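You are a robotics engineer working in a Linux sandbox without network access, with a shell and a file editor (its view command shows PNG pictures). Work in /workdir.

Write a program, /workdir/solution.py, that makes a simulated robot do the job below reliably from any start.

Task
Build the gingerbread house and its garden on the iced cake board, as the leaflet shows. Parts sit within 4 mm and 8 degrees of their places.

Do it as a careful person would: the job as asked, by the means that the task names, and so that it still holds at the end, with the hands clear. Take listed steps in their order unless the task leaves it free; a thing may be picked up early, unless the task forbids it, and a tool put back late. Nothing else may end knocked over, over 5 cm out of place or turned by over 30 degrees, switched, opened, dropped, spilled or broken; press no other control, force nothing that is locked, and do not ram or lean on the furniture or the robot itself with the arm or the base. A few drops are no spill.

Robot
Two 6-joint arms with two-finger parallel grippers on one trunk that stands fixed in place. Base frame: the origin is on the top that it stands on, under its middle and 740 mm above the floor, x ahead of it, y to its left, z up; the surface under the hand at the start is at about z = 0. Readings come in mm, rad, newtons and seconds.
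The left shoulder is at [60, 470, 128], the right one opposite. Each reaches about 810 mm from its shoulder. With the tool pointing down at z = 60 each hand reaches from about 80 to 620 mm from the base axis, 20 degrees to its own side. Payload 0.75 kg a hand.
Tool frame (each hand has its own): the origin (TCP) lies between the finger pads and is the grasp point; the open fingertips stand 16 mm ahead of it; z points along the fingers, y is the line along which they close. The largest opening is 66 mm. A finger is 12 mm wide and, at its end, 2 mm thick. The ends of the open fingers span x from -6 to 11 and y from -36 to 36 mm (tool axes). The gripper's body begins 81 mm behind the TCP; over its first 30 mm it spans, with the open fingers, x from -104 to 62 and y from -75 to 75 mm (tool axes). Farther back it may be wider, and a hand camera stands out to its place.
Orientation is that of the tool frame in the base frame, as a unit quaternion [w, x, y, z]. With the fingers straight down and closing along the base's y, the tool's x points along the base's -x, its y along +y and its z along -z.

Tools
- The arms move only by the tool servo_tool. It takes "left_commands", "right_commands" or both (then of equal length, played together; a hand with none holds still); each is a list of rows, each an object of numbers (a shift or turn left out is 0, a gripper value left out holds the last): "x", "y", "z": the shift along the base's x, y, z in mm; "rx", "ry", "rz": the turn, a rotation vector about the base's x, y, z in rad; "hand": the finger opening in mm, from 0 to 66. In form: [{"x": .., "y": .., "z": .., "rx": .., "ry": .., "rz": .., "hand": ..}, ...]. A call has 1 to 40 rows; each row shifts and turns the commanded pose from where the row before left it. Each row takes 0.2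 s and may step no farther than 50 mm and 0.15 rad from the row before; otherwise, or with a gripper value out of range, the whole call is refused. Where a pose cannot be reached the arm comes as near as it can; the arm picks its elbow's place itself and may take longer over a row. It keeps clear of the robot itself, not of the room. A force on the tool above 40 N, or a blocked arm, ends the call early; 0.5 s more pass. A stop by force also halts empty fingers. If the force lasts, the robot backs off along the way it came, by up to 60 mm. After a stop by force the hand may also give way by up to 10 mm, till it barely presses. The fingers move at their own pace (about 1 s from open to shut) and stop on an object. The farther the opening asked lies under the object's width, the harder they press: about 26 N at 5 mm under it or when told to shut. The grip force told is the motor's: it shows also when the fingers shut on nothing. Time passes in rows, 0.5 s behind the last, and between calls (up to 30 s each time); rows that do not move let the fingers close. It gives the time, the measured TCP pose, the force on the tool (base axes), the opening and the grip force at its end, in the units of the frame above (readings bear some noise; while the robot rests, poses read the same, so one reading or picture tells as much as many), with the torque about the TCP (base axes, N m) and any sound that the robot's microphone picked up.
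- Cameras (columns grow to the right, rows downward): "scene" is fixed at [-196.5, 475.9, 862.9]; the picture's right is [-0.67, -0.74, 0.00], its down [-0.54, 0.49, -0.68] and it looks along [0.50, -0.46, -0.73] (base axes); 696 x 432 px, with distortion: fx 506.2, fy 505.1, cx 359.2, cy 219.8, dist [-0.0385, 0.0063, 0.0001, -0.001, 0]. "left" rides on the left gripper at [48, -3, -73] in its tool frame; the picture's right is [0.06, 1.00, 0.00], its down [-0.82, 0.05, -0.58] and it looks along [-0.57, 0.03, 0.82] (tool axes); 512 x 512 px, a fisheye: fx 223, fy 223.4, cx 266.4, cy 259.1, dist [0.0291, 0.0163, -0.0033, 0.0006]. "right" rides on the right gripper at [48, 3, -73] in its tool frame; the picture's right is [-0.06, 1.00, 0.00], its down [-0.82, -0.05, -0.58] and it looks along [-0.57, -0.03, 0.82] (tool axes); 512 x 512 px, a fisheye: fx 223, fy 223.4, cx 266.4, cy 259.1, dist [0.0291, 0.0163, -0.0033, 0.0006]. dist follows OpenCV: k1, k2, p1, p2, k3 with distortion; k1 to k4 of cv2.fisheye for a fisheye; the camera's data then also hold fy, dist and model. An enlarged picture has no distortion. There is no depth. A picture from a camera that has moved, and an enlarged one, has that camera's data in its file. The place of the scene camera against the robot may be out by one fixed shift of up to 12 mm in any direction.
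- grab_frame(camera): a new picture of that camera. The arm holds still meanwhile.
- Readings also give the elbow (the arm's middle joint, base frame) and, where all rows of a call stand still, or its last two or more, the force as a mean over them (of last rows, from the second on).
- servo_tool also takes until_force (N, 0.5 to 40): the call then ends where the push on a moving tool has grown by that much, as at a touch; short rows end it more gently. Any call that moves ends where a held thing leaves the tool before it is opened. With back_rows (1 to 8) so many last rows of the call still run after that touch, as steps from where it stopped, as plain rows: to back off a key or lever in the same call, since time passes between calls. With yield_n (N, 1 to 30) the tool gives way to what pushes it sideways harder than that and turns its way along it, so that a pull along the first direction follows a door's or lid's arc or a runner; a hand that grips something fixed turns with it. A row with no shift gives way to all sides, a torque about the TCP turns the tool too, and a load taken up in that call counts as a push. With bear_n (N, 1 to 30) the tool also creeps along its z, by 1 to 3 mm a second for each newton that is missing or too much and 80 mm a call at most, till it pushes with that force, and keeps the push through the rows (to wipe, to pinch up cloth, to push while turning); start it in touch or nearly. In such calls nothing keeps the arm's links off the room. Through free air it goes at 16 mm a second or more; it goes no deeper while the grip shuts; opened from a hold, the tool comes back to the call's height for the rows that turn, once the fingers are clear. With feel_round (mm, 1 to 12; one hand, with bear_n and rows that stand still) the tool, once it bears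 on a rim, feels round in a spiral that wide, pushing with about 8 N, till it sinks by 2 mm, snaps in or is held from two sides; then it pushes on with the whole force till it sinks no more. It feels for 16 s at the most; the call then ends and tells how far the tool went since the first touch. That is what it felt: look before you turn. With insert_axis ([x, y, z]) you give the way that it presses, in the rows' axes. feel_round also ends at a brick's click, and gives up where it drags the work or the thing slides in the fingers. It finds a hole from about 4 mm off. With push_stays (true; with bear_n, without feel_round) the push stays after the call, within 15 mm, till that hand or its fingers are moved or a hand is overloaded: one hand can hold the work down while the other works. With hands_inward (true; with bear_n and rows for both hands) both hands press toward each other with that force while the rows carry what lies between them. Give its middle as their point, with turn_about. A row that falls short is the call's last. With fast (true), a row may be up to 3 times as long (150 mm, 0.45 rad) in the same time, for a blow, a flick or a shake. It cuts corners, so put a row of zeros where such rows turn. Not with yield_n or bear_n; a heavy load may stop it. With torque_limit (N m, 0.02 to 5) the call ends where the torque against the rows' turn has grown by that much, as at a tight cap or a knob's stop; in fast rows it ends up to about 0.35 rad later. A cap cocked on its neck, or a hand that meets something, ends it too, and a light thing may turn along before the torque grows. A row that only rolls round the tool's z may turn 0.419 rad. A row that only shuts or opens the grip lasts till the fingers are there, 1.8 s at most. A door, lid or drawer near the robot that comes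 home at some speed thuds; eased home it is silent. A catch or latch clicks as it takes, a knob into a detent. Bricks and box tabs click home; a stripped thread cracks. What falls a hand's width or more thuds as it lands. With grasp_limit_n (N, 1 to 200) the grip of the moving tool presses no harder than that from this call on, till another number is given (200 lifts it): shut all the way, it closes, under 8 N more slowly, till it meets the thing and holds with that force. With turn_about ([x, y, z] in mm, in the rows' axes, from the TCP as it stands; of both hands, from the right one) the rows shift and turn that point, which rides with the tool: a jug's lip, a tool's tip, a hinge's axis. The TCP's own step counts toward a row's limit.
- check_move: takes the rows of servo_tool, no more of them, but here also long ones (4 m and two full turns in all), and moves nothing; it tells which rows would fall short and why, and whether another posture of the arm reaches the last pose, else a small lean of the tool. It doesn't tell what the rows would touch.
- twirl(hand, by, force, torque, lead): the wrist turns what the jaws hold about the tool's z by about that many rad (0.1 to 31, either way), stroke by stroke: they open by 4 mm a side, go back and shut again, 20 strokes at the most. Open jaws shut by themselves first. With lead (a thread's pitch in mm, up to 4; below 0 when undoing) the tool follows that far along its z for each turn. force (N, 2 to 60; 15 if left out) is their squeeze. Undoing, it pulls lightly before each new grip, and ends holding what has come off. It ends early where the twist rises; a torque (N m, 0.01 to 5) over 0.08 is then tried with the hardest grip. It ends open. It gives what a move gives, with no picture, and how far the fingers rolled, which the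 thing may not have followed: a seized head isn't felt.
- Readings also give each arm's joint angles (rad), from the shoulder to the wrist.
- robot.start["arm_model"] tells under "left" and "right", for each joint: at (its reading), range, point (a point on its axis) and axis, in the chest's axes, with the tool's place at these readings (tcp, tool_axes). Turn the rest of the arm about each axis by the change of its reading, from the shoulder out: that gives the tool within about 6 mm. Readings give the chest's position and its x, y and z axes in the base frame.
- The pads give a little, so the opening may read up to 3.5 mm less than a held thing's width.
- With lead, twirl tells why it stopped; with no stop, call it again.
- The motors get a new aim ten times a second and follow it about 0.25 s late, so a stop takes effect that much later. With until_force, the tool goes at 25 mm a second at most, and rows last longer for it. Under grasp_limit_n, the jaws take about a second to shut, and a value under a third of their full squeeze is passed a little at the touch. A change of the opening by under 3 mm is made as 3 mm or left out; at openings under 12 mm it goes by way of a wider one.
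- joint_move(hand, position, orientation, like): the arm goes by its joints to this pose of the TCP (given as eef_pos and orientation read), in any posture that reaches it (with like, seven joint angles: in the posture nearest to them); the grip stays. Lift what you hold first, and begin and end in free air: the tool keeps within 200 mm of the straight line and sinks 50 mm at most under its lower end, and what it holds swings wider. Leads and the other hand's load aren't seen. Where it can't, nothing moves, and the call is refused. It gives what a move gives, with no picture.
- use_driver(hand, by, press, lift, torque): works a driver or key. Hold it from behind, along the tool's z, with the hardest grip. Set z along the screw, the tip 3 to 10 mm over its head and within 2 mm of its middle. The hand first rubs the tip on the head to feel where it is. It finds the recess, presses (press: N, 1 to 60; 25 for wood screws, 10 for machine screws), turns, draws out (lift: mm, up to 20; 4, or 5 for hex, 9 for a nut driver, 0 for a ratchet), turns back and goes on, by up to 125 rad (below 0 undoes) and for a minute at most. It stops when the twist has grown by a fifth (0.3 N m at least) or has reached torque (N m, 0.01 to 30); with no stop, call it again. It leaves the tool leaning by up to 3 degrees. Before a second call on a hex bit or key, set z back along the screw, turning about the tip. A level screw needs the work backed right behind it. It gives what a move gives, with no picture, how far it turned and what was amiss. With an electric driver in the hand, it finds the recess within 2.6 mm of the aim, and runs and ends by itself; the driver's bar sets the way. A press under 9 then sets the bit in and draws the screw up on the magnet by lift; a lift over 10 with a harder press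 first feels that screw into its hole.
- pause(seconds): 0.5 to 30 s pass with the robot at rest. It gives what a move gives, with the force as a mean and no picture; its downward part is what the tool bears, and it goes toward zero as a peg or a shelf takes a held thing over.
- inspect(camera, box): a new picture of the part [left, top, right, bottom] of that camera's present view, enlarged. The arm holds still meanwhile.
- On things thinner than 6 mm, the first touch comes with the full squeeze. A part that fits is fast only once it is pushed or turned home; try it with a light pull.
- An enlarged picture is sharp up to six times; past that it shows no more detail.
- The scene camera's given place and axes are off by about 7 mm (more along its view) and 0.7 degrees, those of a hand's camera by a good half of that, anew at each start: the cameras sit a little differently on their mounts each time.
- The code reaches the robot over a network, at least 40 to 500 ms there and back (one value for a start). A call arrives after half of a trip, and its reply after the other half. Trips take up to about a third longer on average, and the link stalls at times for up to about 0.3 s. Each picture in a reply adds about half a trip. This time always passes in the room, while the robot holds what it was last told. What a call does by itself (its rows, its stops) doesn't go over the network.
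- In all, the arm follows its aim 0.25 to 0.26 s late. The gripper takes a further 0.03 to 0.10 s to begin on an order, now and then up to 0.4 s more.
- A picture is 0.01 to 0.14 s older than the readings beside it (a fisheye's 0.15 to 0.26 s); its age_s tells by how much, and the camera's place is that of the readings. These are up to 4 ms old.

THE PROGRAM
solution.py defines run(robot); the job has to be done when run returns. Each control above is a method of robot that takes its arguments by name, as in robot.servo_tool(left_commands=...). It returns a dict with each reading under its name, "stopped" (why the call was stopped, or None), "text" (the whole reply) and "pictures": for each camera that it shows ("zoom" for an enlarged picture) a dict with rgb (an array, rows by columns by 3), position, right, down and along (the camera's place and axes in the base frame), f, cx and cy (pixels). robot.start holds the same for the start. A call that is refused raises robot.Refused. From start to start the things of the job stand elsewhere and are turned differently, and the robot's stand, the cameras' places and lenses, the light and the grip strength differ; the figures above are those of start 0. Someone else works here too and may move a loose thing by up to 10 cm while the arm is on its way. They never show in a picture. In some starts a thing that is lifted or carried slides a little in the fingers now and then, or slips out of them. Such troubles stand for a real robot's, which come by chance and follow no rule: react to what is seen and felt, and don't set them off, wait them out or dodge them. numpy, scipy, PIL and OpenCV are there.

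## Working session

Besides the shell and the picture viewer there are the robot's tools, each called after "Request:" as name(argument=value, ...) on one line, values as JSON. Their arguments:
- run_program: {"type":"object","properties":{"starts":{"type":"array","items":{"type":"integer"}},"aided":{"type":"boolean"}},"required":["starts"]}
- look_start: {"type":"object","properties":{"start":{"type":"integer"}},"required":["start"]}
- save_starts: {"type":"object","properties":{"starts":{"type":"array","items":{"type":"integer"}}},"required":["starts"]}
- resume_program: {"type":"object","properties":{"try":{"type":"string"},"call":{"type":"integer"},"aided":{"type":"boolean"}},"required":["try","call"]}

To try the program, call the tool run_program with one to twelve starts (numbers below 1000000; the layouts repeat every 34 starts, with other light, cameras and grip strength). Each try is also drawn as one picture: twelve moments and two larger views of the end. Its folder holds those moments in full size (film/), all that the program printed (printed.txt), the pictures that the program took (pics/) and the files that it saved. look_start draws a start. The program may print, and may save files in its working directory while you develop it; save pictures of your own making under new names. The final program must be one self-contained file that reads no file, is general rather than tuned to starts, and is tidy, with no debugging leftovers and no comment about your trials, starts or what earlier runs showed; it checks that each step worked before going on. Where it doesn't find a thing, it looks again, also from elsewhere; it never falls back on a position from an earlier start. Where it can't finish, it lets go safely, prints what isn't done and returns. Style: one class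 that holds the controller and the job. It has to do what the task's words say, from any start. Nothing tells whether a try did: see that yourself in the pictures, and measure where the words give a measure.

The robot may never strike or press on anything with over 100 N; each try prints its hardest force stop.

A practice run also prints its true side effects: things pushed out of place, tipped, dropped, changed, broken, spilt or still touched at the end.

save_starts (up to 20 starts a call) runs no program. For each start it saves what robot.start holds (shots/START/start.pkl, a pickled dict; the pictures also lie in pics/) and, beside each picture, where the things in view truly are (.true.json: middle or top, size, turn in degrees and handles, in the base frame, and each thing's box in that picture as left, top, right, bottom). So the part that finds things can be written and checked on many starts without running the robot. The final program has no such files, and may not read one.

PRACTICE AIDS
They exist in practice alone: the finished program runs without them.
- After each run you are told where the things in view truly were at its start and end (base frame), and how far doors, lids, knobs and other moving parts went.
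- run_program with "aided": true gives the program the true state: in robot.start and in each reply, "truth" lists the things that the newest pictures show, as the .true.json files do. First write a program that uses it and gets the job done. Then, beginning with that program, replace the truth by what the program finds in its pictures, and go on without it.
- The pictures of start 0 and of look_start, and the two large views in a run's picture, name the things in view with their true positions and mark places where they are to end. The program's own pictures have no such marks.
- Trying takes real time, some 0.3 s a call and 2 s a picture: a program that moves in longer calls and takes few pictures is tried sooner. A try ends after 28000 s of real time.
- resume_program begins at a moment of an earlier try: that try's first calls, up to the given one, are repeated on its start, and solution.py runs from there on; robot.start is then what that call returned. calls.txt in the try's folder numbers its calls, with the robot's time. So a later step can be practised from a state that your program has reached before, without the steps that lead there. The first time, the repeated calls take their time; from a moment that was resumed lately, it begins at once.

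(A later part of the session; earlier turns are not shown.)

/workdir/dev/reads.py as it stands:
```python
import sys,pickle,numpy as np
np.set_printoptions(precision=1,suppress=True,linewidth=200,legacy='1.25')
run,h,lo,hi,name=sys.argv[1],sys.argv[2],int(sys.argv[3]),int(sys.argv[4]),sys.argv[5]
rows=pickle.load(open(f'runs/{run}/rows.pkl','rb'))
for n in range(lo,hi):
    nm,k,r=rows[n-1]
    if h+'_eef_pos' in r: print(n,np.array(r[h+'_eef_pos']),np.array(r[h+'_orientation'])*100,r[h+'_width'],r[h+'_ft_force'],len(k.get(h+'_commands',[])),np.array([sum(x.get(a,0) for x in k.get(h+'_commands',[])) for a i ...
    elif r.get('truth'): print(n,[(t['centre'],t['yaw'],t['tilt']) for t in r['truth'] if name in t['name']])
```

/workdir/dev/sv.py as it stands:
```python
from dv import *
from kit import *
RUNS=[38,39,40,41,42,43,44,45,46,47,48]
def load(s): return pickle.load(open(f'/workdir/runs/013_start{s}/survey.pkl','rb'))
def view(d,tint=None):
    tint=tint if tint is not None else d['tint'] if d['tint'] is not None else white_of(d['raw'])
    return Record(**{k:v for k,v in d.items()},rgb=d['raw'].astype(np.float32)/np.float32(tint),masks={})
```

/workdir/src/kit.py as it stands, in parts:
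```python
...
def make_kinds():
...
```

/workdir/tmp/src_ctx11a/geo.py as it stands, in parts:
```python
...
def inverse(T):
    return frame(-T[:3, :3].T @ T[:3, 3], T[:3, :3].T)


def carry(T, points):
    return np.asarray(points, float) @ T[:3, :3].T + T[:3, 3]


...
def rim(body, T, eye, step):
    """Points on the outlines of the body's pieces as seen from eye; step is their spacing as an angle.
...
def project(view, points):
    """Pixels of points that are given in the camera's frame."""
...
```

```bash
cd /workdir; f=runs/020_start106/log.txt; grep "FOUND door " $f; sed -n '144,161p;171,184p' $f | cut -c1-200; python3 dev/reads.py 020_start106 right 146 158 "door b"
```

```text
[74 253s] FOUND door [ 217. -205.   12.] yaw 90 up 1.00 score 0.85 gain 565
[139 474s] FOUND door [ 212. -197.   18.] yaw -175 up -0.24 score 0.72 gain 2618
[139 475s] ROUTE door [('right', array([ 0.,  0., 15.]), array([-0.  , -0.97,  0.26])), ('left', array([ 0.,  0., 36.]), array([ 0.,  0., -1.]))] 10.552451901090862
[140 489s] way right 1 [ 64.  -0. 123.  -2.  54. 148.]
[142 494s]   see r door q0.92 ['224/248 0.87'] moved [-1.1  1.7 -0.5] [ 4.1  2.1 -4.1] err [-0.9  1.1  0. ] 0.3
[142 494s]   round -1028 of 1178
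[142 494s]   app 24.13 lost 0.0 [-1.07  0.26 -0.05] [ 4.28  2.14 -4.14] None
[143 496s]   app 10.27 lost 0.0 [ 0.62 -0.58  0.02] [ 1.17  0.8  -1.57] [0.0, 0.7, 6.5]
[144 497s]   app 4.39 lost 0.0 [-0.27  0.11 -0.01] [ 0.59  0.34 -0.62] [-0.2, 1.8, 5.9]
[145 497s]   app 0.52 lost 0.0 [ 0.02 -0.61 -0.01] [ 0.17  0.24 -0.47] [1.1, 1.7, 5.7]
[146 498s]   see r door q0.95 ['245/258 0.70'] moved [ 0.2 -0.2 -1.2] [ 4.9  0.7 -0. ] err [-0.9  1.2  0.6] 0.3
[146 498s]   app 17.74 lost 0.0 [ 0.25 -0.8  -0.07] [ 5.1   0.99 -0.45] None
[147 500s]   app 7.83 lost 0.0 [ 0.5  -0.24 -0.01] [1.97 0.37 0.11] [-0.5, 3.2, 7.1]
[148 501s]   app 2.71 lost 0.0 [-0.78  0.   -0.02] [0.4  0.24 0.08] [0.1, 1.1, 7.6]
[149 503s]   app 2.41 lost 0.9 [-0.77 -0.09 -0.02] [0.32 0.15 0.23] [4.4, 0.6, 18.8]
[150 505s]   app 2.40 lost 2.0 [-0.73 -0.33 -0.04] [ 0.07  0.09 -0.1 ] [3.5, -2.2, 22.6]
[151 507s]   app 2.29 lost 3.0 [-0.75 -0.44 -0.05] [-0.02  0.16 -0.01] [2.3, -3.9, 25.9]
[152 509s]   app 2.28 lost 4.0 [-0.84 -0.55 -0.07] [-0.09  0.07  0.06] [4.0, -4.6, 29.4]
[153 512s]   app 2.05 lost 4.8 [-0.88 -0.97 -0.11] [-0.35  0.31 -0.  ] [4.1, -4.5, 33.6]
[154 514s] TROUBLE door a move was stopped: stopped in row 2 (right hand): the force on the tool passed its limit at 44 N (the readings are from after the stop); the commanded pose is now the measured
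[157 518s] ROUTE door [('right', array([ 0.,  3., 15.]), array([-0., -1., -0.])), ('left', array([-0.,  0., 36.]), array([ 0.5 ,  0.  , -0.87]))] 15.035395410014994
[158 519s] way right 1 [ 65.   5. 115.  -2.  63. -26.]
[161 525s]   see r door q0.95 ['227/256 0.65'] moved [0.2 1.5 0.3] [-0.1 -0.  -0.4] err [-1.4  1.6  0.9] -0.1
[161 525s]   round -1060 of 1223
[161 525s]   app 23.16 lost 0.0 [ 0.28  1.64 -0.13] [-0.08  0.03 -0.56] None
[162 527s]   app 10.14 lost 0.0 [-1.49 -0.79  0.05] [-0.43  0.19 -0.57] [0.8, 2.2, 5.6]
[163 528s]   app 5.41 lost 0.0 [0.67 0.06 0.  ] [-0.36  0.13 -0.25] [2.9, 1.8, 5.5]
[164 528s]   app 1.16 lost 0.0 [ 0.92 -0.1   0.02] [-0.12  0.07  0.08] [-0.5, 0.4, 5.3]
[165 530s]   see r door q0.87 ['229/265 0.80'] moved [-0.1  0.1 -0.3] [ 0.2 -0.1  0. ] err [-1.5  1.5  0.6] -0.1
[165 530s]   app 18.29 lost 0.0 [ 0.91  0.39 -0.03] [ 0.1  -0.05  0.09] None
[166 531s]   app 8.45 lost 0.0 [-0.89  0.68 -0.06] [ 0.09 -0.21  0.25] [-0.1, 2.9, 6.5]
[167 532s]   app 3.21 lost 0.0 [ 0.23  0.08 -0.  ] [ 0.08 -0.2   0.25] [2.2, 2.4, 4.7]
[168 532s]   app -0.15 lost 0.0 [ 0.24 -0.2   0.02] [ 0.32 -0.29  0.09] [0.5, 0.4, 4.3]
[169 534s] grasped 22.7 24 [-0.19  0.24 -0.19] [-0.32  0.29 -0.09]
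146 [([209.0, -174.0, 14.0], -179.0, 90)]
147 [ 207.5 -184.7   32.8] [-4.9 69.  72.   5.8] 38.1 [-0.5, 3.2, 7.1] 5 [  0.6  -0.4 -10.5]
148 [ 208.9 -184.8   27.6] [-5.9 68.9 71.9  6.7] 38.1 [0.1, 1.1, 7.6] 3 [ 0.6 -0.1 -5. ]
149 [ 208.9 -184.7   27.3] [-6.  69.  71.8  6.7] 38.1 [4.4, 0.6, 18.8] 2 [-1.5  0.6 -2. ]
150 [ 208.9 -184.5   27.3] [-6.2 68.8 72.   6.8] 38.1 [3.5, -2.2, 22.6] 2 [-1.   0.3 -1.8]
151 [ 208.9 -184.4   27.2] [-6.2 68.8 71.9  6.9] 38.1 [2.3, -3.9, 25.9] 2 [-0.6 -0.1 -1.9]
152 [ 209.  -184.3   27.2] [-6.3 68.9 71.9  6.9] 38.1 [4.0, -4.6, 29.4] 2 [-0.5 -0.3 -1.8]
153 [ 209.  -183.9   27. ] [-6.3 68.8 71.9  7.2] 38.1 [4.1, -4.5, 33.6] 2 [-0.7 -0.3 -1.8]
154 [ 209.  -183.8   27.3] [-6.3 68.8 71.9  7.4] 38.1 [-1.4, -1.1, 2.3] 2 [-0.6 -0.6 -1.8]
155 [ 208.7 -183.5   27.5] [-6.5 68.9 71.8  7.4] 38.1 [-0.6, 0.6, -1.2] 0 [0 0 0]
156 [ 208.7 -183.5   27.5] [-6.5 68.9 71.8  7.3] 38.1 [0.1, 1.3, -1.8] 2 [-0.4  0.2 -0.5]
157 [ 207.9 -193.3   65.4] [-6.4 68.9 71.8  7.1] 38.1 [-1.6, 0.2, -8.5] 8 [ 1.6 -6.6 45.1]
```

```bash
cd /workdir; for s in 104 107; do f=runs/020_start$s/log.txt; grep -n "TROUBLE\|DROP\|ROUTE\|PLACED\|EXAMINED\|SURVEY\|FOUND \(fence\|cane\|lolli\)" $f | cut -c1-150 | awk '!(/FOUND/ && seen[$4 $5 $6 $7]++)' | head -70; done
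```

```text
57:[78 242s] SURVEY 12 views 17 found
64:[78 242s] FOUND fence [ 283. -305.   10.] yaw 90 up 1.00 score 0.82 gain 1004
65:[78 242s] FOUND fence [ 284. -210.   10.] yaw 89 up 1.00 score 0.82 gain 972
72:[78 242s] FOUND cane [ 357. -389.   11.] yaw -90 up 1.00 score 0.69 gain 568
73:[78 242s] FOUND cane [ 423. -389.   12.] yaw -90 up 1.00 score 0.56 gain 455
74:[78 242s] FOUND lollipop [ 283. -395.   14.] yaw 90 up 1.00 score 0.85 gain 252
75:[78 246s] ROUTE fence [('right', array([-8.,  0., 25.]), array([-0.5 ,  0.  , -0.87]))] 2.5765414770994175
94:[95 285s] DROP fence early [ 281. -279.   87.]
96:[97 288s] TROUBLE fence induced drop
101:    if DROP.mode=='early': _drive(self,hand,postures[:4]); drop(self,hand)
128:[142 496s] SURVEY 18 views 17 found
133:[142 496s] FOUND fence [ 233. -279.   12.] yaw 110 up 0.00 score 0.64 gain 4585
136:[142 496s] FOUND fence [ 283. -210.   10.] yaw 90 up 1.00 score 0.88 gain 1959
145:[142 496s] FOUND lollipop [ 283. -396.   12.] yaw 98 up 1.00 score 0.88 gain 438
146:[142 501s] ROUTE fence [('right', array([ 8.,  0., 25.]), array([-0.5 ,  0.  , -0.87]))] 2.7158970493265975
205:[194 595s] PLACED fence attempt 0 True miss 0.69 mm 0.14 deg
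206:[194 598s] ROUTE fence [('right', array([ 8.,  3., 17.]), array([ 0., -1.,  0.])), ('left', array([-24.,   0.,  25.]), array([ 0.26,  0.  , -0.97]
243:[230 668s] DROP fence late [352. -75.  51.]
245:[232 670s] TROUBLE fence induced drop
262:[241 685s] EXAMINED fence 2 False miss 0.53 mm 0.09 deg
286:[283 869s] SURVEY 18 views 16 found
293:[283 869s] FOUND fence [393. -82.   7.] yaw -97 up 0.75 score 0.48 gain 2026
300:[283 869s] FOUND cane [ 356. -389.   13.] yaw -89 up 1.00 score 0.72 gain 695
301:[283 869s] FOUND cane [ 421. -389.   12.] yaw -89 up 1.00 score 0.65 gain 506
302:[283 869s] FOUND lollipop [ 281. -395.   14.] yaw 90 up 1.00 score 0.92 gain 300
303:[283 872s] TROUBLE fence no fence is found within reach
319:[289 896s] EXAMINED fence 2 False miss 0.32 mm 0.05 deg
358:[359 1134s] SURVEY 31 views 16 found
365:[359 1134s] FOUND fence [395. -81.   3.] yaw -95 up 0.63 score 0.50 gain 4907
372:[359 1134s] FOUND cane [ 356. -388.   13.] yaw -89 up 1.00 score 0.67 gain 670
373:[359 1134s] FOUND cane [ 422. -389.   12.] yaw -89 up 1.00 score 0.68 gain 494
375:[359 1134s] TROUBLE fence no fence is found within reach
391:[365 1157s] EXAMINED fence 2 False miss 0.10 mm 0.02 deg
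430:[435 1372s] SURVEY 31 views 16 found
437:[435 1372s] FOUND fence [370. -79.  22.] yaw -90 up -0.57 score 0.49 gain 4650
444:[435 1372s] FOUND cane [ 422. -390.   12.] yaw -90 up 1.00 score 0.65 gain 483
446:[435 1372s] FOUND lollipop [ 282. -396.   14.] yaw 89 up 1.00 score 0.88 gain 264
447:[435 1373s] TROUBLE fence no fence is found within reach
463:[441 1396s] EXAMINED fence 2 False miss 0.14 mm 0.02 deg
502:[511 1606s] SURVEY 31 views 16 found
509:[511 1606s] FOUND fence [394. -80.   3.] yaw -93 up 0.71 score 0.52 gain 4640
518:[511 1606s] FOUND lollipop [ 282. -395.   14.] yaw 91 up 1.00 score 0.86 gain 267
519:[511 1607s] TROUBLE fence no fence is found within reach
535:[517 1628s] EXAMINED fence 2 False miss 0.11 mm 0.02 deg
574:[587 1827s] SURVEY 31 views 16 found
581:[587 1827s] FOUND fence [366. -78.   4.] yaw 86 up -0.01 score 0.45 gain 4340
591:[587 1828s] TROUBLE fence no fence is found within reach
601:[587 1828s] ROUTE lollipop [('right', array([-0.,  0., 53.]), array([ 0.5 ,  0.  , -0.87]))] 1.1069854302075135
620:[604 1867s] DROP lollipop early [ 294. -395.   48.]
622:[606 1870s] TROUBLE lollipop induced drop
627:    if DROP.mode=='early': _drive(self,hand,postures[:4]); drop(self,hand)
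655:[651 2009s] SURVEY 19 views 16 found
662:[651 2009s] FOUND fence [365. -75.   5.] yaw 85 up -0.02 score 0.35 gain 528
669:[651 2009s] FOUND cane [ 421. -388.   13.] yaw -91 up 1.00 score 0.63 gain 1101
670:[651 2009s] FOUND cane [ 354. -387.   12.] yaw -90 up 1.00 score 0.71 gain 1121
671:[651 2009s] FOUND lollipop [ 140. -404.   17.] yaw -15 up -0.06 score 0.89 gain 178
672:[651 2009s] ROUTE lollipop [('right', array([ 0.,  0., 53.]), array([-0.87,  0.  , -0.5 ]))] 4.4564809962061
676:[656 2030s] TROUBLE lollipop the lollipop is not where it was
721:[725 2228s] SURVEY 29 views 16 found
728:[725 2228s] FOUND fence [393. -83.   5.] yaw -103 up 0.04 score 0.42 gain 2894
735:[725 2228s] FOUND cane [ 355. -388.   13.] yaw -91 up 1.00 score 0.74 gain 773
736:[725 2228s] FOUND cane [ 422. -388.   13.] yaw -89 up 1.00 score 0.64 gain 651
737:[725 2228s] FOUND lollipop [ 139. -404.   21.] yaw 70 up -0.17 score 0.88 gain 186
738:[725 2228s] TROUBLE lollipop no lollipop is found within reach
782:[790 2431s] SURVEY 29 views 16 found
789:[790 2431s] FOUND fence [394. -84.   4.] yaw -106 up 0.03 score 0.41 gain 2961
799:[790 2431s] TROUBLE lollipop no lollipop is found within reach
843:[855 2628s] SURVEY 29 views 16 found
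850:[855 2628s] FOUND fence [390. -83.   8.] yaw -102 up 0.01 score 0.43 gain 2629
859:[855 2628s] FOUND lollipop [ 141. -403.   23.] yaw -114 up -0.19 score 0.86 gain 175
53:[76 269s] SURVEY 12 views 17 found
60:[76 269s] FOUND fence [ 288. -306.   10.] yaw 91 up 1.00 score 0.77 gain 1020
61:[76 269s] FOUND fence [ 289. -211.   10.] yaw 90 up 1.00 score 0.81 gain 982
68:[76 269s] FOUND cane [ 429. -390.   11.] yaw -89 up 1.00 score 0.66 gain 507
69:[76 269s] FOUND cane [ 362. -390.   12.] yaw -90 up 1.00 score 0.64 gain 534
70:[76 269s] FOUND lollipop [ 287. -397.   13.] yaw 96 up 1.00 score 0.83 gain 203
71:[76 270s] ROUTE fence [('right', array([ 8.,  0., 25.]), array([ 0.,  0., -1.]))] 0.551938463673264
89:[92 310s] DROP fence lift [ 287. -212.   40.]
91:[94 313s] TROUBLE fence induced drop
96:    if DROP.mode=='lift': drop(self,hand)
124:[143 521s] SURVEY 19 views 17 found
131:[143 521s] FOUND fence [ 288. -305.   11.] yaw 90 up 1.00 score 0.81 gain 2070
132:[143 521s] FOUND fence [ 288. -211.   11.] yaw 90 up 1.00 score 0.75 gain 2013
139:[143 521s] FOUND cane [ 428. -390.   12.] yaw -91 up 1.00 score 0.68 gain 828
140:[143 521s] FOUND cane [ 362. -389.   12.] yaw -88 up 1.00 score 0.62 gain 794
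142:[143 522s] ROUTE fence [('right', array([-8.,  0., 25.]), array([ 0.,  0., -1.]))] 0.5644872899663824
203:[197 624s] PLACED fence attempt 0 True miss 0.93 mm 1.78 deg
204:[197 625s] ROUTE fence [('right', array([ 8.,  0., 25.]), array([-0.26,  0.  , -0.97]))] 1.6019011098615628
224:[216 658s] DROP fence early [ 289. -298.   41.]
226:[218 661s] TROUBLE fence induced drop
231:    if DROP.mode=='early': _drive(self,hand,postures[:4]); drop(self,hand)
258:[264 868s] SURVEY 18 views 16 found
265:[264 868s] FOUND fence [ 479. -156.   70.] yaw 178 up 0.26 score 0.44 gain 244
275:[264 870s] ROUTE fence [('left', array([20.,  0., 25.]), array([-0.5 ,  0.  , -0.87]))] 6.469719566058678
279:[268 893s] TROUBLE fence the fence is not where it was
325:[341 1144s] SURVEY 30 views 16 found
332:[341 1144s] FOUND fence [ 289. -297.   10.] yaw 88 up 1.00 score 0.77 gain 1177
342:[341 1145s] ROUTE fence [('right', array([-8.,  0., 25.]), array([-0.26,  0.  , -0.97]))] 1.8518061420547294
393:[385 1232s] PLACED fence attempt 0 True miss 0.17 mm 1.78 deg
394:[385 1232s] ROUTE lollipop [('right', array([-0.,  0., 53.]), array([ 0.26,  0.  , -0.97]))] 0.28113259254031764
416:[407 1277s] DROP lollipop late [269. -85.  50.]
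418:[409 1280s] TROUBLE lollipop induced drop
434:[417 1292s] EXAMINED lollipop 2 False miss 0.73 mm 0.07 deg
459:[463 1448s] SURVEY 19 views 15 found
472:[463 1448s] FOUND cane [ 430. -390.   12.] yaw -91 up 1.00 score 0.65 gain 541
473:[463 1448s] FOUND cane [ 364. -390.   12.] yaw -90 up 1.00 score 0.61 gain 510
474:[463 1448s] FOUND lollipop [225.  43.   6.] yaw 75 up 0.02 score 0.17 gain 70
475:[463 1448s] TROUBLE lollipop no lollipop is found within reach
522:[537 1704s] SURVEY 32 views 15 found
535:[537 1704s] FOUND cane [ 429. -391.   12.] yaw -90 up 1.00 score 0.68 gain 551
536:[537 1704s] FOUND cane [ 363. -390.   11.] yaw -91 up 1.00 score 0.65 gain 493
537:[537 1704s] FOUND lollipop [189.  19.  10.] yaw 44 up 0.47 score 0.22 gain 72
538:[537 1709s] ROUTE lollipop [('left', array([ 0.,  0., 53.]), array([-0.  , -0.97,  0.26])), ('right', array([ 0.,  0., 28.]), array([ 0.22, -0.13,
542:[541 1730s] TROUBLE lollipop the lollipop is not where it was
590:[616 1949s] SURVEY 32 views 15 found
605:[616 1949s] FOUND lollipop [ 291. -125.   16.] yaw -153 up 0.02 score 0.22 gain 242
606:[616 1949s] TROUBLE lollipop no lollipop is found within reach
622:[622 1975s] EXAMINED lollipop 2 False miss 0.19 mm 0.04 deg
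662:[696 2204s] SURVEY 32 views 15 found
676:[696 2204s] FOUND cane [ 362. -391.   11.] yaw -90 up 1.00 score 0.63 gain 512
677:[696 2204s] FOUND lollipop [189.  24.  10.] yaw 36 up 0.34 score 0.22 gain 84
678:[696 2206s] ROUTE lollipop [('left', array([ 0.,  3., 53.]), array([-0.  , -0.87, -0.5 ])), ('right', array([ 0., -0., 28.]), array([-0.84, -0.48,
682:[701 2225s] TROUBLE lollipop the lollipop is not where it was
730:[777 2443s] SURVEY 32 views 15 found
745:[777 2443s] FOUND lollipop [190.  26.  15.] yaw 14 up 0.03 score 0.19 gain 60
746:[777 2443s] TROUBLE lollipop no lollipop is found within reach
756:[777 2444s] ROUTE cane [('right', array([ 0.,  0., 55.]), array([ 0.,  0., -1.]))] 0.37974207795459836
777:[795 2484s] DROP cane early [ 426. -390.  101.]
779:[797 2486s] TROUBLE cane induced drop
784:    if DROP.mode=='early': _drive(self,hand,postures[:4]); drop(self,hand)
812:[845 2654s] SURVEY 19 views 14 found
828:[873 2815s] SURVEY 32 views 14 found
843:[901 3057s] SURVEY 44 views 14 found
860:[934 3311s] SURVEY 58 views 14 found
874:[934 3311s] FOUND lollipop [190.  32.  16.] yaw 158 up 0.07 score 0.21 gain 85
875:[934 3311s] ROUTE cane [('right', array([ 0.,  0., 55.]), array([ 0.,  0., -1.]))] 0.41776354906531854
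931:[981 3412s] PLACED cane attempt 0 True miss 1.91 mm 4.00 deg
956:[1028 3566s] SURVEY 19 views 13 found
972:[1056 3717s] SURVEY 32 views 13 found
987:[1084 3902s] SURVEY 44 views 13 found
```

```bash
cd /workdir; cat > dev/svshow.py <<'E'
"""svshow.py pkl x y z half [n]: crops of the survey pictures round a point, with the found parts' outlines"""
from sv import *
from find import *
K=make_kinds()
def crops(D,p,half,n=12,found=None,size=300):
    out=[]
    for d in D['views']:
        v=view(d); loc=carry(inverse(v.T),p); r=np.linalg.norm(loc)
        if loc[2]<0.5*r or r>480: continue
        c=project(v,loc); h=half*v.f/r
        if c[1]>v.cy+85: continue
        s=size/(2*h); M=np.array([[s,0,size/2-s*c[0]],[0,s,size/2-s*c[1]]]); im=cv2.warpAffine(np.ascontiguousarray(v.raw[:,:,::-1]),M,(size,size),flags=cv2.INTER_CUBIC)
        for name,T in (D['found'] if found is None else found):
            if np.linalg.norm(carry(T,K[name].body.middle)-p)<half*1.5:
                pts=carry(T,rim(K[name].body,T,v.T[:3,3],1.5/v.f)[0]); px=project(v,carry(inverse(v.T),pts))*s+M[:,2]
                for q in px: cv2.circle(im,tuple(int(a) for a in q),1,(255,0,255),-1)
        out.append((r,im))
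    ims=[im for r,im in sorted(out,key=lambda x:x[0])][:n]
    while len(ims)%4: ims.append(np.zeros((size,size,3),np.uint8))
    return np.vstack([np.hstack(ims[k:k+4]) for k in range(0,len(ims),4)])
if __name__=='__main__':
    cv2.imwrite('/workdir/tmp/sv.png',crops(pickle.load(open(sys.argv[1],'rb')),np.array([float(a) for a in sys.argv[2:5]]),float(sys.argv[5]),int(sys.argv[6]) if len(sys.argv)>6 else 8))
E
cd dev; python3 - <<'E'
from svshow import *
L=lambda f:pickle.load(open('/workdir/runs/020_start'+f+'.pkl','rb'))
cv2.imwrite('/workdir/tmp/sv.png',np.vstack([crops(L('104/survey725'),np.array([150,-410,15.]),70,4),crops(L('104/survey359'),np.array([387,-78,10.]),60,4),crops(L('107/survey616'),np.array([270,-90,15.]),110,4)]))
E
```

```text
(no output)
```

View /workdir/tmp/sv.png

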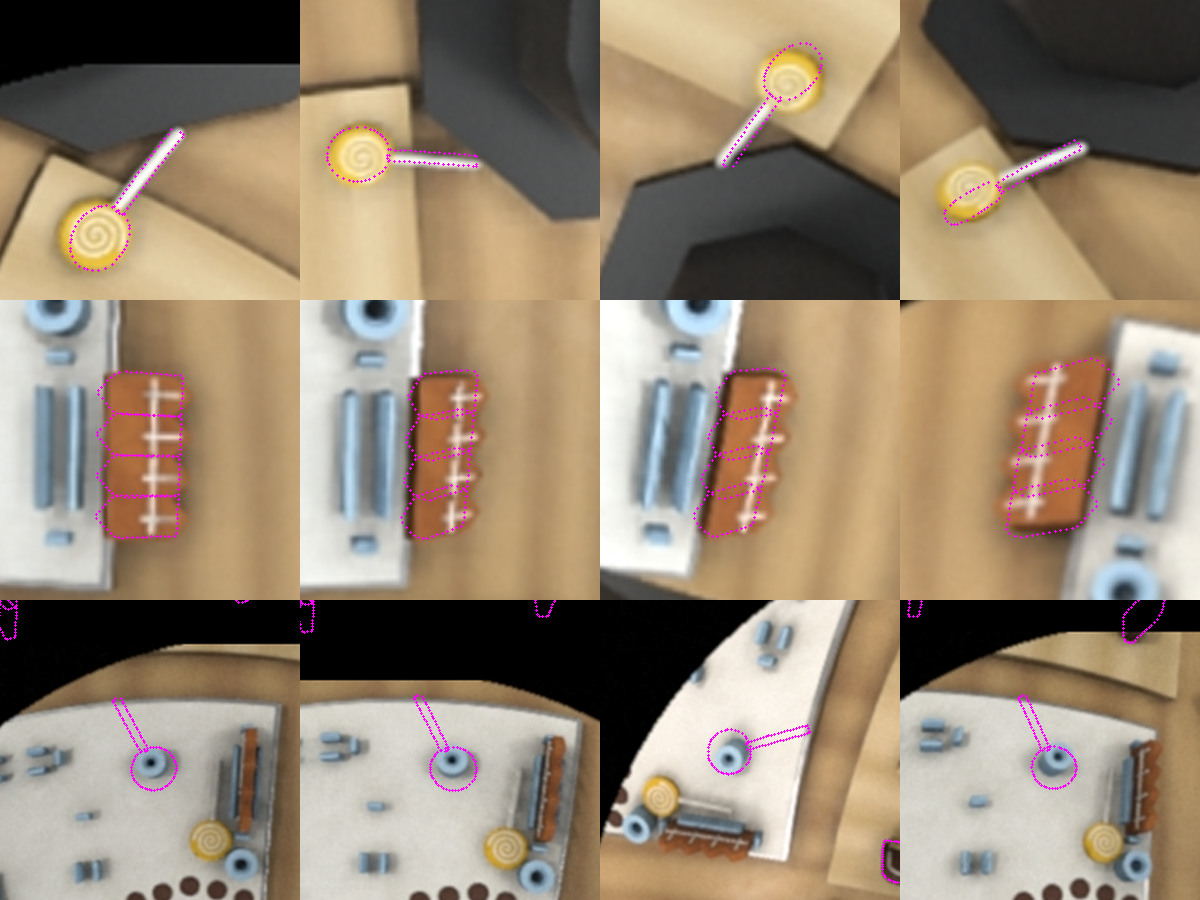

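```bash
cd /workdir; cat /tmp/slides.py; grep -c "left the tool\|slipped" runs/01[4-8]*/printed.txt | grep -v ":0"; grep -h "left the tool\|slipped" runs/01[4-8]*/printed.txt | cut -c1-90 | sort | uniq -c
```

```text
import re,glob,sys,numpy as np
for D in sorted(glob.glob('runs/'+sys.argv[1])):
    out=[]; name=None; want=False
    for l in open(D+'/log.txt'):
        m=re.search(r'ROUTE (.*?) \[',l)
        if m: name=m[1]
        if 'grasped' in l: want=True
        m=re.search(r'see \w+ (.*?) q(\S+) .*moved \[(.*?)\] \[(.*?)\]',l)
        if m and want and m[1]==name:
            want=False; a=np.linalg.norm(np.array(m[3].split(),float)); b=np.linalg.norm(np.array(m[4].split(),float))
            out.append('%s %.1f/%.0f'%(name[:2],a,b))
    print(D[-2:],' | '.join(out))
runs/016_start36/printed.txt:1
runs/016_start37/printed.txt:2
runs/018_start69/printed.txt:3
      1 roof: a move was stopped: stopped in row 1 (right hand): the held thing left the tool; the
      1 roof: a move was stopped: stopped in row 12 (left hand): the held thing left the tool; the
      1 roof: a move was stopped: stopped in row 9 (left hand): the held thing left the tool; the 
      1 roof: a move was stopped: stopped in row 9 (right hand): the held thing left the tool; the
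      2 roof: a part has slipped out of the fingers
```

```bash
cd /workdir; python3 /tmp/slides.py '018*'; python3 /tmp/slides.py '016*' | cut -c1-330; for s in 016_start36 016_start37; do grep -n -B4 -m1 "left the tool\|slipped" runs/$s/log.txt | cut -c1-170; done;  grep -n -B5  "TROUBLE.*\(left the tool\|slipped\)" runs/018_start69/log.txt | cut -c1-170
```

```text
68 wi 1.3/0 | wi 3.4/1 | do 0.4/0 | wa 2.5/1 | wa 1.0/0 | wa 4.1/4 | wa 0.6/0 | do 2.1/1 | do 0.6/2 | do 1.4/1 | ro 0.9/0 | ro 0.7/0 | ch 0.8/0 | sp 1.2/0 | sp 1.2/0 | po 3.6/1 | po 1.1/0 | fe 4.9/1 | fe 5.1/0 | lo 2.2/1 | ca 1.1/1 | ca 2.0/2
69 wi 0.6/0 | do 4.3/2 | wa 3.3/0 | wa 1.4/1 | do 1.9/1 | ro 1.0/0 | ro 0.5/1 | ro 0.5/1 | ro 3.3/3 | ro 0.7/0 | ro 1.1/4 | ro 0.9/1 | ro 4.1/18 | ro 7.8/8
72 wi 0.5/0 | do 0.9/0 | wa 2.6/1 | wa 0.7/0 | do 2.1/1 | ro 0.3/1 | ro 0.8/1 | ro 4.6/3 | ch 1.9/1 | sp 6.3/1 | sp 1.5/2 | sp 0.5/0 | po 3.3/2 | po 7.0/6 | po 4.3/8 | fe 0.9/1 | fe 1.3/1 | lo 0.5/0 | ca 1.0/0 | ca 0.9/2
75 wi 0.6/0 | do 0.6/0 | wa 5.5/1 | wa 0.5/0 | do 0.7/3 | ro 0.4/1 | ro 0.2/1 | ro 0.4/0 | ro 0.5/0 | ch 0.5/0 | sp 0.3/0 | sp 0.5/0 | po 0.9/0 | po 0.9/0 | fe 0.8/2 | fe 3.7/6 | fe 0.3/0 | fe 1.1/1 | lo 0.9/0 | ca 0.2/0 | ca 0.5/0 | ca 0.5/2 | ca 0.5/0
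79 wi 0.5/0 | do 2.5/2 | wa 1.6/1 | wa 1.4/2 | do 1.9/1 | ro 0.2/0 | ro 0.5/0 | ro 0.8/0 | ro 0.4/0 | ch 0.9/1 | sp 1.6/1 | sp 1.6/1 | sp 0.8/1 | po 1.1/1 | po 0.3/0 | po 0.7/1 | fe 0.9/1 | fe 0.4/0 | lo 0.7/1 | ca 1.3/1 | ca 1.0/3
80 wi 2.1/2 | do 0.8/0 | wa 3.2/3 | wa 0.3/1 | wa 1.6/1 | do 1.3/1 | ro 2.9/3 | ro 6.0/5 | ch 0.6/1 | sp 1.8/0 | sp 0.7/0 | po 1.2/1 | po 0.5/0 | po 0.9/1 | fe 1.2/1 | fe 0.6/1 | lo 0.8/1 | ca 0.5/3 | ca 0.9/1
81 wi 0.6/0 | wi 0.8/0 | do 0.8/0 | wa 1.3/1 | wa 1.0/1 | do 2.3/1 | ro 0.7/0 | ro 0.4/1 | ro 0.5/0 | ro 0.6/0
87 wi 1.4/1 | do 1.0/0 | wa 1.0/1 | wa 0.6/0 | wa 0.4/0 | do 1.2/0 | ro 1.1/1 | ro 0.7/0 | ch 0.8/2 | sp 1.0/0 | sp 1.3/1 | po 0.5/1 | po 1.1/0 | fe 1.7/1 | fe 2.2/1 | lo 2.0/1 | ca 0.8/0 | ca 1.7/1
36 wi 0.8/0 | do 0.6/0 | wa 0.9/0 | wa 0.2/0 | do 3.1/1 | ro 0.9/1 | ro 0.7/1 | ro 0.7/1 | ro 0.8/0 | ro 1.5/1 | ch 1.3/0 | sp 1.2/0 | sp 1.1/0 | po 0.3/0 | po 0.2/1 | po 3.1/2 | fe 2.6/1 | fe 4.2/1 | lo 1.3/3
37 wi 3.2/2 | do 1.8/2 | wa 4.0/1 | wa 1.9/2 | do 0.0/0 | ro 0.0/0 | ro 0.0/0 | ro 0.8/1
38 wi 1.8/0 | do 0.8/0 | wa 1.7/1 | wa 0.3/0 | do 0.0/0 | ro 0.0/0 | ro 0.8/0 | ch 1.2/1 | sp 0.8/0 | sp 1.1/0 | po 0.6/0 | po 0.6/1 | po 0.7/1 | fe 0.9/1 | fe 0.8/1 | lo 0.0/0 | ca 0.0/0
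39 wi 0.9/0 | do 0.2/0 | wa 2.2/1 | wa 1.4/1 | do 1.2/2 | ro 1.2/0 | ro 0.5/0 | ch 1.2/1 | sp 0.6/0 | sp 0.3/0 | sp 1.3/0 | po 0.6/1 | po 0.5/0 | po 0.8/1 | fe 3.4/2 | fe 3.9/1 | lo 1.5/0 | ca 0.0/0
40 wi 1.1/0 | do 2.9/2 | wa 1.0/0 | wa 2.4/2 | do 0.0/0 | ro 0.0/0 | ro 1.3/2 | ch 0.4/1 | sp 0.9/0 | sp 1.1/2 | sp 1.2/0 | po 0.8/0 | po 6.6/5 | po 3.0/4 | fe 5.6/0 | fe 4.9/1 | lo 1.5/0 | ca 0.0/0 | ca 0.0/0 | ca 0.0/0
41 wi 6.6/1 | do 0.5/0 | wa 0.3/0 | wa 0.0/0 | do 4.3/1 | ro 0.0/0 | ro 0.4/1 | ro 0.4/0 | ro 0.4/0 | ch 1.1/0 | sp 1.1/1 | sp 1.2/0 | po 2.5/2 | po 1.1/1 | fe 3.8/3 | fe 0.6/1 | fe 5.4/1 | fe 0.5/1 | lo 4.4/1 | ca 0.0/0 | ca 0.0/0
42 wi 0.3/0 | do 0.9/0 | wa 3.3/2 | wa 9.8/2 | do 0.0/0 | do 0.0/0 | ro 0.0/0 | ro 1.7/0 | ch 3.4/2 | sp 1.0/0 | sp 1.1/1 | sp 1.6/1 | po 1.2/0 | po 3.4/2 | po 0.6/1 | po 7.0/1 | po 0.3/0 | po 0.6/1
43 wi 0.9/0 | do 0.6/0 | wa 1.9/1 | wa 1.5/1 | do 0.0/0 | ro 0.0/0
540-[462 1016s]   app 7.44 lost 0.0 [-0.19  0.05  0.05] [ 0.12  0.03 -0.07] [1.9, -0.1, 6.9]
541-[463 1017s]   app 3.05 lost 0.0 [-0.1   0.77  0.12] [0.17 0.12 0.17] [1.7, 0.1, 6.3]
542-[464 1018s]   app -0.16 lost 0.0 [-0.44  0.23  0.13] [0.17 0.12 0.17] [2.2, -1.4, 6.6]
543-[465 1021s] grasped 15.7 17.4 [ 0.38 -0.2  -0.27] [-0.17 -0.12 -0.17]
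544:[468 1026s] TROUBLE roof a move was stopped: stopped in row 9 (left hand): the held thing left the tool; the commanded pose is now the measured one
411-[362 818s]   app 2.19 lost 0.0 [ 0.66 -0.28 -0.15] [-0.25  0.07 -0.19] [1.5, 1.8, 4.4]
412-[363 819s]   app -0.59 lost 0.0 [ 0.23 -0.01 -0.18] [ 0.09 -0.07  0.24] [0.2, 1.7, 5.9]
413-[364 821s] grasped 15.4 17.4 [-0.45 -0.44 -0.14] [-0.09  0.07 -0.24]
414-[365 828s] way left 3 [ 75.  38.  63. -51.  78.  37.]
415:[368 836s] TROUBLE roof a move was stopped: stopped in row 12 (left hand): the held thing left the tool; the commanded pose is now the measured one
1008-[846 1522s]   app 0.23 lost 0.9 [-0.65 -1.04  0.66] [ 0.    0.03 -0.36] [-7.0, 11.9, -0.7]
1009-[847 1523s]   app 1.79 lost 2.9 [-0.18  1.46 -0.99] [ 0.08  0.12 -0.39] [-12.5, 19.2, -0.6]
1010-[849 1525s]   down lost 1.2 h 15.8 [-0.31  0.87 -0.6 ] [0.39 0.18 0.13] [-12.3, 18.5, 0.6]
1011-[850 1527s]   down lost 1.1 h 14.4 [-1.17  2.01 -1.4 ] [ 0.56  0.32 -0.3 ] [-7.6, 13.5, -0.4]
1012-[851 1529s]   down lost 0.0 h 12.2 [ 0.2   0.1  -0.06] [ 0.16  0.08 -0.03] [3.9, -3.1, 8.4]
1013:[852 1530s] TROUBLE roof a part has slipped out of the fingers
--
1348-[1178 2532s]   see rl roof q0.23 [] moved [0. 0. 0.] [0. 0. 0.] err [-8.1  0.9 -6.7] 8.5
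1349-[1180 2537s]   see rl roof q0.60 ['105/138 0.33', '129/151 0.25'] moved [ 2.3 -8.2  7.3] [  0.5 -11.6  -8.1] err [ 0.  -0.3  0.4] 0.4
1350-[1182 2541s]   squash 1.000 width 18.9 of 7.0
1351-[1182 2541s]   see rl roof q0.74 ['45/69 0.16', '217/263 0.30'] moved [ 0.1 -0.2  0.3] [-0.1 -0.2  0.1] err [ 0.2 -0.2  0.8] 0.6
1352-[1182 2541s]   app 9.31 lost 0.0 [-4.42  8.51 -5.91] [-0.46 11.97  7.84] None
1353:[1183 2546s] TROUBLE roof a move was stopped: stopped in row 9 (right hand): the held thing left the tool; the commanded pose is now the measured one
--
1358-    self.send(hand, rows[k:k + 40])
1359-    ~~~~~~~~~^^^^^^^^^^^^^^^^^^^^^^
1360-  File "solution.py", line 1436, in send
1361-    raise RuntimeError('a move was stopped: %s' % (reply['stopped'] or 'out of reach'))
1362-RuntimeError: a move was stopped: stopped in row 9 (right hand): the held thing left the tool; the commanded pose is now the measured one
1363:[1185 2550s] TROUBLE roof a part has slipped out of the fingers
```

```bash
cd /workdir; f=runs/020_start105/log.txt; grep -n "TROUBLE\|DROP\|ROUTE\|PLACED\|EXAMINED\|SURVEY\|FOUND \(roof\|wall\|chim\)\|grasped\|round " $f | grep -v "if DROP" | cut -c1-175 | awk '!(/FOUND/ && seen[$4 $5 $6 $7]++)' | sed -n 18,130p
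```

```text
155:[150 466s] grasped 5.8 7.0 [-0.44  0.05  0.14] [-0.16 -0.02  0.03]
258:[238 594s] PLACED window gable attempt 2 True miss 0.33 mm 0.41 deg
259:[238 594s] ROUTE doorway gable [('left', array([ 0.,  0., 92.]), array([ 0.,  0., -1.]))] 0.004273234367010215
272:[250 613s] grasped 5.8 7.0 [-0.42 -0.09  0.53] [ 0.09 -0.01 -0.37]
312:[285 682s] PLACED doorway gable attempt 0 True miss 0.23 mm 0.12 deg
313:[285 689s] ROUTE wall [('left', array([-52.,   0.,  46.]), array([ 0.5 ,  0.  , -0.87]))] 12.610118348582773
327:[300 715s] grasped 5.3 7.0 [-0.17  0.09 -0.24] [-0.1  -0.24  0.13]
334:[306 725s] DROP wall early [381. 211.  56.]
336:[308 727s] TROUBLE wall induced drop
369:[353 898s] SURVEY 19 views 15 found
370:[353 898s] FOUND roof [257. 397.   9.] yaw -90 up 1.00 score 1.59 gain 16772
371:[353 898s] FOUND roof [258. 239.   9.] yaw -27 up 1.00 score 1.71 gain 24907
372:[353 898s] FOUND wall [382. 191.  20.] yaw 70 up -0.02 score 0.44 gain 13513
373:[353 898s] FOUND wall [372. 396.  10.] yaw 90 up 1.00 score 0.70 gain 4476
381:[353 898s] FOUND chimney [499.  26.  18.] yaw -34 up 0.98 score 0.28 gain 364
385:[353 904s] ROUTE wall [('left', array([-46.,   0.,  40.]), array([ 0.87,  0.  , -0.5 ])), ('right', array([-20.,   0.,  46.]), array([-0.26,  0.  , -0.97]))] 13.9760526593
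397:[364 928s] grasped 5.3 7.0 [ 0.49 -0.65  0.87] [-0.33 -0.04  0.04]
420:[385 965s] grasped 4.6 7.0 [-0.07  0.22  0.77] [-0.   -0.23 -0.31]
489:[443 1065s] PLACED wall attempt 0 True miss 2.05 mm 1.98 deg
490:[443 1071s] ROUTE wall [('left', array([ 0.,  0., 30.]), array([ 0., -1.,  0.])), ('right', array([46.,  0., 53.]), array([-0.97,  0.  , -0.26])), ('left', array([ 0.,  0.
494:[447 1082s]   round -1149 of 1236
511:[462 1095s] grasped 55.8 60 [ 0.08  0.14 -1.16] [-0.12 -0.07  0.22]
512:[463 1097s] TROUBLE wall a part has slipped out of the fingers
545:[509 1232s] SURVEY 19 views 14 found
546:[509 1232s] FOUND roof [258. 238.   8.] yaw -27 up 1.00 score 1.72 gain 27007
547:[509 1232s] FOUND roof [256. 396.   9.] yaw -90 up 1.00 score 1.64 gain 18187
548:[509 1232s] FOUND wall [382. 191.  19.] yaw 68 up 0.03 score 0.45 gain 13575
556:[509 1232s] FOUND chimney [489.   9.   3.] yaw -133 up 0.98 score 0.23 gain 268
560:[509 1234s] ROUTE wall [('left', array([ 0.,  0., 30.]), array([ 0., -1.,  0.])), ('right', array([-46.,   0.,  53.]), array([ 0.97,  0.  , -0.26])), ('left', array([ 0., 
563:[512 1252s]   round -1156 of 1266
574:[521 1261s] grasped 55.4 60 [-0.02  0.14  0.47] [ 0.07 -0.25  0.08]
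575:[521 1261s] TROUBLE wall the fingers did not shut on the wall
622:[593 1472s] SURVEY 31 views 14 found
623:[593 1472s] FOUND roof [257. 396.   9.] yaw -91 up 1.00 score 1.64 gain 20256
624:[593 1472s] FOUND roof [258. 238.   9.] yaw -26 up 1.00 score 1.74 gain 37624
625:[593 1472s] FOUND wall [382. 192.  17.] yaw 68 up 0.04 score 0.46 gain 19097
633:[593 1472s] FOUND chimney [ 249. -266.   11.] yaw 150 up 1.00 score 0.99 gain 2445
637:[593 1477s] ROUTE wall [('left', array([22.,  0., 30.]), array([ 0., -1.,  0.])), ('right', array([-46.,   0.,  53.]), array([1., 0., 0.])), ('left', array([20.,  0., 46.]
640:[596 1495s]   round -947 of 1077
650:[604 1502s] grasped 55.3 60 [ 0.13 -0.21  0.34] [-0.09 -0.26 -0.35]
651:[604 1502s] TROUBLE wall the fingers did not shut on the wall
698:[676 1723s] SURVEY 31 views 14 found
701:[676 1723s] FOUND wall [381. 192.  20.] yaw 69 up 0.01 score 0.46 gain 19046
709:[676 1723s] FOUND chimney [ 248. -268.   11.] yaw -36 up 1.00 score 0.99 gain 2451
713:[676 1727s] ROUTE wall [('left', array([22.,  0., 30.]), array([ 0., -1.,  0.])), ('right', array([46.,  0., 40.]), array([-0.97,  0.  ,  0.26])), ('left', array([-20.,   
716:[679 1745s]   round -1036 of 1118
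726:[687 1753s] grasped 55.4 60 [-0.07 -0.3   0.91] [ 0.01 -0.   -0.18]
727:[687 1753s] TROUBLE wall the fingers did not shut on the wall
774:[759 1945s] SURVEY 31 views 14 found
775:[759 1945s] FOUND roof [258. 396.   9.] yaw -91 up 1.00 score 1.64 gain 20154
777:[759 1945s] FOUND wall [381. 191.  22.] yaw 69 up -0.04 score 0.43 gain 18950
785:[759 1945s] FOUND chimney [ 250. -267.   11.] yaw -33 up 1.00 score 0.98 gain 2433
789:[759 1947s] ROUTE wall [('left', array([ 0.,  3., 30.]), array([ 0., -1.,  0.])), ('right', array([46.,  0., 53.]), array([-0.97,  0.  , -0.26])), ('left', array([ 0.,  0.
792:[762 1966s]   round -1127 of 1236
805:[773 1975s] grasped 55.4 60 [-0.24  0.27 -0.14] [-0.09  0.21  0.15]
806:[773 1975s] TROUBLE wall the fingers did not shut on the wall
853:[845 2183s] SURVEY 31 views 14 found
855:[845 2183s] FOUND roof [259. 238.  10.] yaw -27 up 1.00 score 1.73 gain 37739
856:[845 2183s] FOUND wall [380. 191.  19.] yaw 69 up 0.00 score 0.42 gain 18909
868:[845 2187s] ROUTE wall [('left', array([ 0.,  0., 30.]), array([ 0., -1.,  0.])), ('right', array([-52.,   0.,  46.]), array([ 0.5 ,  0.  , -0.87]))] 21.92433947336399
871:[848 2201s]   round -1141 of 1248
886:[861 2211s] grasped 55.4 60 [ 0.69 -0.05 -0.1 ] [ 0.02 -0.02 -0.01]
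887:[861 2211s] TROUBLE wall the fingers did not shut on the wall
897:[861 2218s] ROUTE roof [('left', array([ 0.,  0., 14.]), array([ 0.13, -0.22, -0.97])), ('right', array([-50.,  28.,   3.]), array([ 0.97, -0.26, -0.  ])), ('left', array(
901:[865 2236s] TROUBLE roof the roof is not where it was
933:[911 2439s] SURVEY 18 views 13 found
934:[911 2439s] FOUND roof [257. 240.  24.] yaw 153 up -0.97 score 0.57 gain 24487
935:[911 2439s] FOUND roof [256. 399.   6.] yaw -91 up 1.00 score 0.44 gain 20534
936:[911 2439s] FOUND wall [223. 276.   6.] yaw -177 up -0.02 score 0.28 gain 8872
947:[911 2444s] ROUTE roof [('left', array([ 0.,  0., 14.]), array([-0.  , -0.26, -0.97])), ('right', array([25., 28.,  3.]), array([-0.5 , -0.87, -0.  ])), ('left', array([ 0
951:[915 2476s]   round -31 of 162
964:[926 2497s] grasped 52.5 17.4 [-0.16 -0.2   1.36] [-0.09  0.31  0.25]
965:[926 2497s] TROUBLE roof the fingers did not shut on the roof
1011:[999 2702s] SURVEY 30 views 13 found
1012:[999 2702s] FOUND roof [250. 398.  23.] yaw 90 up -1.00 score 0.47 gain 24184
1013:[999 2702s] FOUND roof [258. 238.  10.] yaw -27 up 1.00 score 1.74 gain 35356
1025:[999 2707s] ROUTE roof [('left', array([ 0.,  0., 14.]), array([-0.26,  0.  , -0.97])), ('right', array([50., 28.,  3.]), array([-0.97, -0.26, -0.  ])), ('left', array([ 
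1028:[1002 2725s]   round -347 of 422
1039:[1011 2733s] grasped 15.6 17.4 [ 0.6  -0.05 -0.09] [-0.02  0.01  0.06]
1048:[1018 2746s]   round -345 of 439
1051:[1021 2756s]   round -2 of 5
1062:[1030 2768s] grasped 6.0 7.0 [-0.42 -0.18 -0.98] [0.28 0.12 0.13]
1067:[1036 2781s]   round 3 of 10
1070:[1039 2788s]   round -144 of 153
1087:[1054 2805s] grasped 16.3 17.4 [-0.28 -0.37 -2.74] [-0.27 -0.09  0.21]
1090:[1060 2826s] DROP roof late [352.  -2. 159.]
1092:[1062 2829s] TROUBLE roof induced drop
1136:[1127 3058s] SURVEY 28 views 13 found
1139:[1127 3058s] FOUND roof [ 311. -103.   26.] yaw 90 up 0.89 score 0.72 gain 12226
1150:[1127 3060s] ROUTE roof [('right', array([ 0.,  0., 14.]), array([-0.13, -0.22, -0.97]))] 1.36473293529745
1153:[1130 3079s]   round -326 of 377
1164:[1139 3087s] grasped 15.5 17.4 [ 0.15 -0.14  0.95] [ 0.05  0.   -0.06]
1174:[1148 3114s]   round -41 of 69
1265:[1219 3223s] TROUBLE roof a part has slipped out of the fingers
1283:[1227 3239s] EXAMINED roof 2 True miss 6.24 mm 4.21 deg
1284:[1227 3239s] ROUTE roof [('right', array([ 0.,  0., 14.]), array([-0.  , -0.26, -0.97]))] 1.6574495713809778
1288:[1232 3250s]   round -40 of 137
1299:[1241 3261s] grasped 15.0 17.4 [ 0.41 -0.06  0.37] [ 0.33  0.09 -0.12]
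1309:[1251 3286s]   round 25 of 43
1310:[1251 3286s] TROUBLE roof the roof lies the other way round
1320:[1251 3286s] ROUTE roof [('right', array([ 1.,  4., 15.]), array([ 0.02,  0.26, -0.97]))] 2.4216149914375427
1326:[1258 3318s]   round 21 of 46
1327:[1258 3318s] TROUBLE roof the roof lies the other way round
1337:[1258 3321s] ROUTE roof [('right', array([-1., -4., 15.]), array([-0.02, -0.24, -0.97])), ('left', array([50., 28.,  3.]), array([-0.97, -0.26, -0.  ])), ('right', array(
1342:[1261 3340s]   round -206 of 267
1345:[1264 3348s]   round 6 of 16
1364:[1281 3369s] grasped 5.8 7.0 [-0.38 -0.14  1.35] [0.21 0.16 0.04]
1369:[1287 3381s]   round 3 of 7
1372:[1290 3390s]   round -98 of 141
1384:[1300 3402s] grasped 15.6 17.4 [ 0.5   0.99 -1.3 ] [ 0.37 -0.02  0.16]
1390:[1309 3435s]   round -116 of 123
1457:[1359 3517s] TROUBLE roof a part has slipped out of the fingers
1475:[1368 3541s] EXAMINED roof 2 True miss 7.78 mm 8.95 deg
```

```bash
cd /workdir; python3 - <<'E'
import pickle,numpy as np
rows=pickle.load(open('runs/020_start105/rows.pkl','rb')); last={}
for n,r in enumerate(rows,1):
    if n>450 and r[2].get('pictures'):
        for t in r[2].get('truth') or []:
            if 'roof' in t['name'] or 'wall' in t['name'] or 'chim' in t['name']:
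                key=np.array(t['centre']+[t['yaw'],t['tilt']]); L=last.setdefault(t['name'],[])
                if t['centre'][2]<130 and not any(np.abs(key-k).max()<6 for k in L): L.append(key); print(n,t['name'][-4:],key,end=' | ')
E
```

```text
451 wall [349. -28.  44.   4.   0.] | 451 roof [253. 397.  22. -90.   0.] | 451 wall [ 407.  181.   22. -111.   90.] | 451 roof [254. 239.  22. -27.   0.] | 864 wall [265. 400.  61.  29.  91.] | 914 wall [265. 394.  55.   0.  86.] | 919 wall [257. 395.  37.   0.  89.] | 932 roof [247. 399.  22. -90.   0.] | 932 wall [274. 394.  30.  -5.  90.] | 1067 roof [ 307. -109.   36.   89.   26.] | 1147 roof [347.  -6. 123.   7.  42.] | 1155 roof [350. -13. 120.   3.  47.] | 1184 roof [349. -25. 103.   8.  46.] | 1250 roof [354.  -6. 129.   6.  45.] | 1257 roof [ 352.  -11.  125. -177.   45.] | 1315 roof [ 347.   41.  120. -176.   46.] | 1346 roof [ 349.   51.  104. -170.   47.] | 1354 roof [ 346.   46.  112. -176.   46.] | 1391 roof [ 345.   34.  128. -176.   45.] | 1616 roof [ 340.   46.  112. -176.   45.] | 1648 roof [ 342.   53.   99. -176.   45.] | 
```

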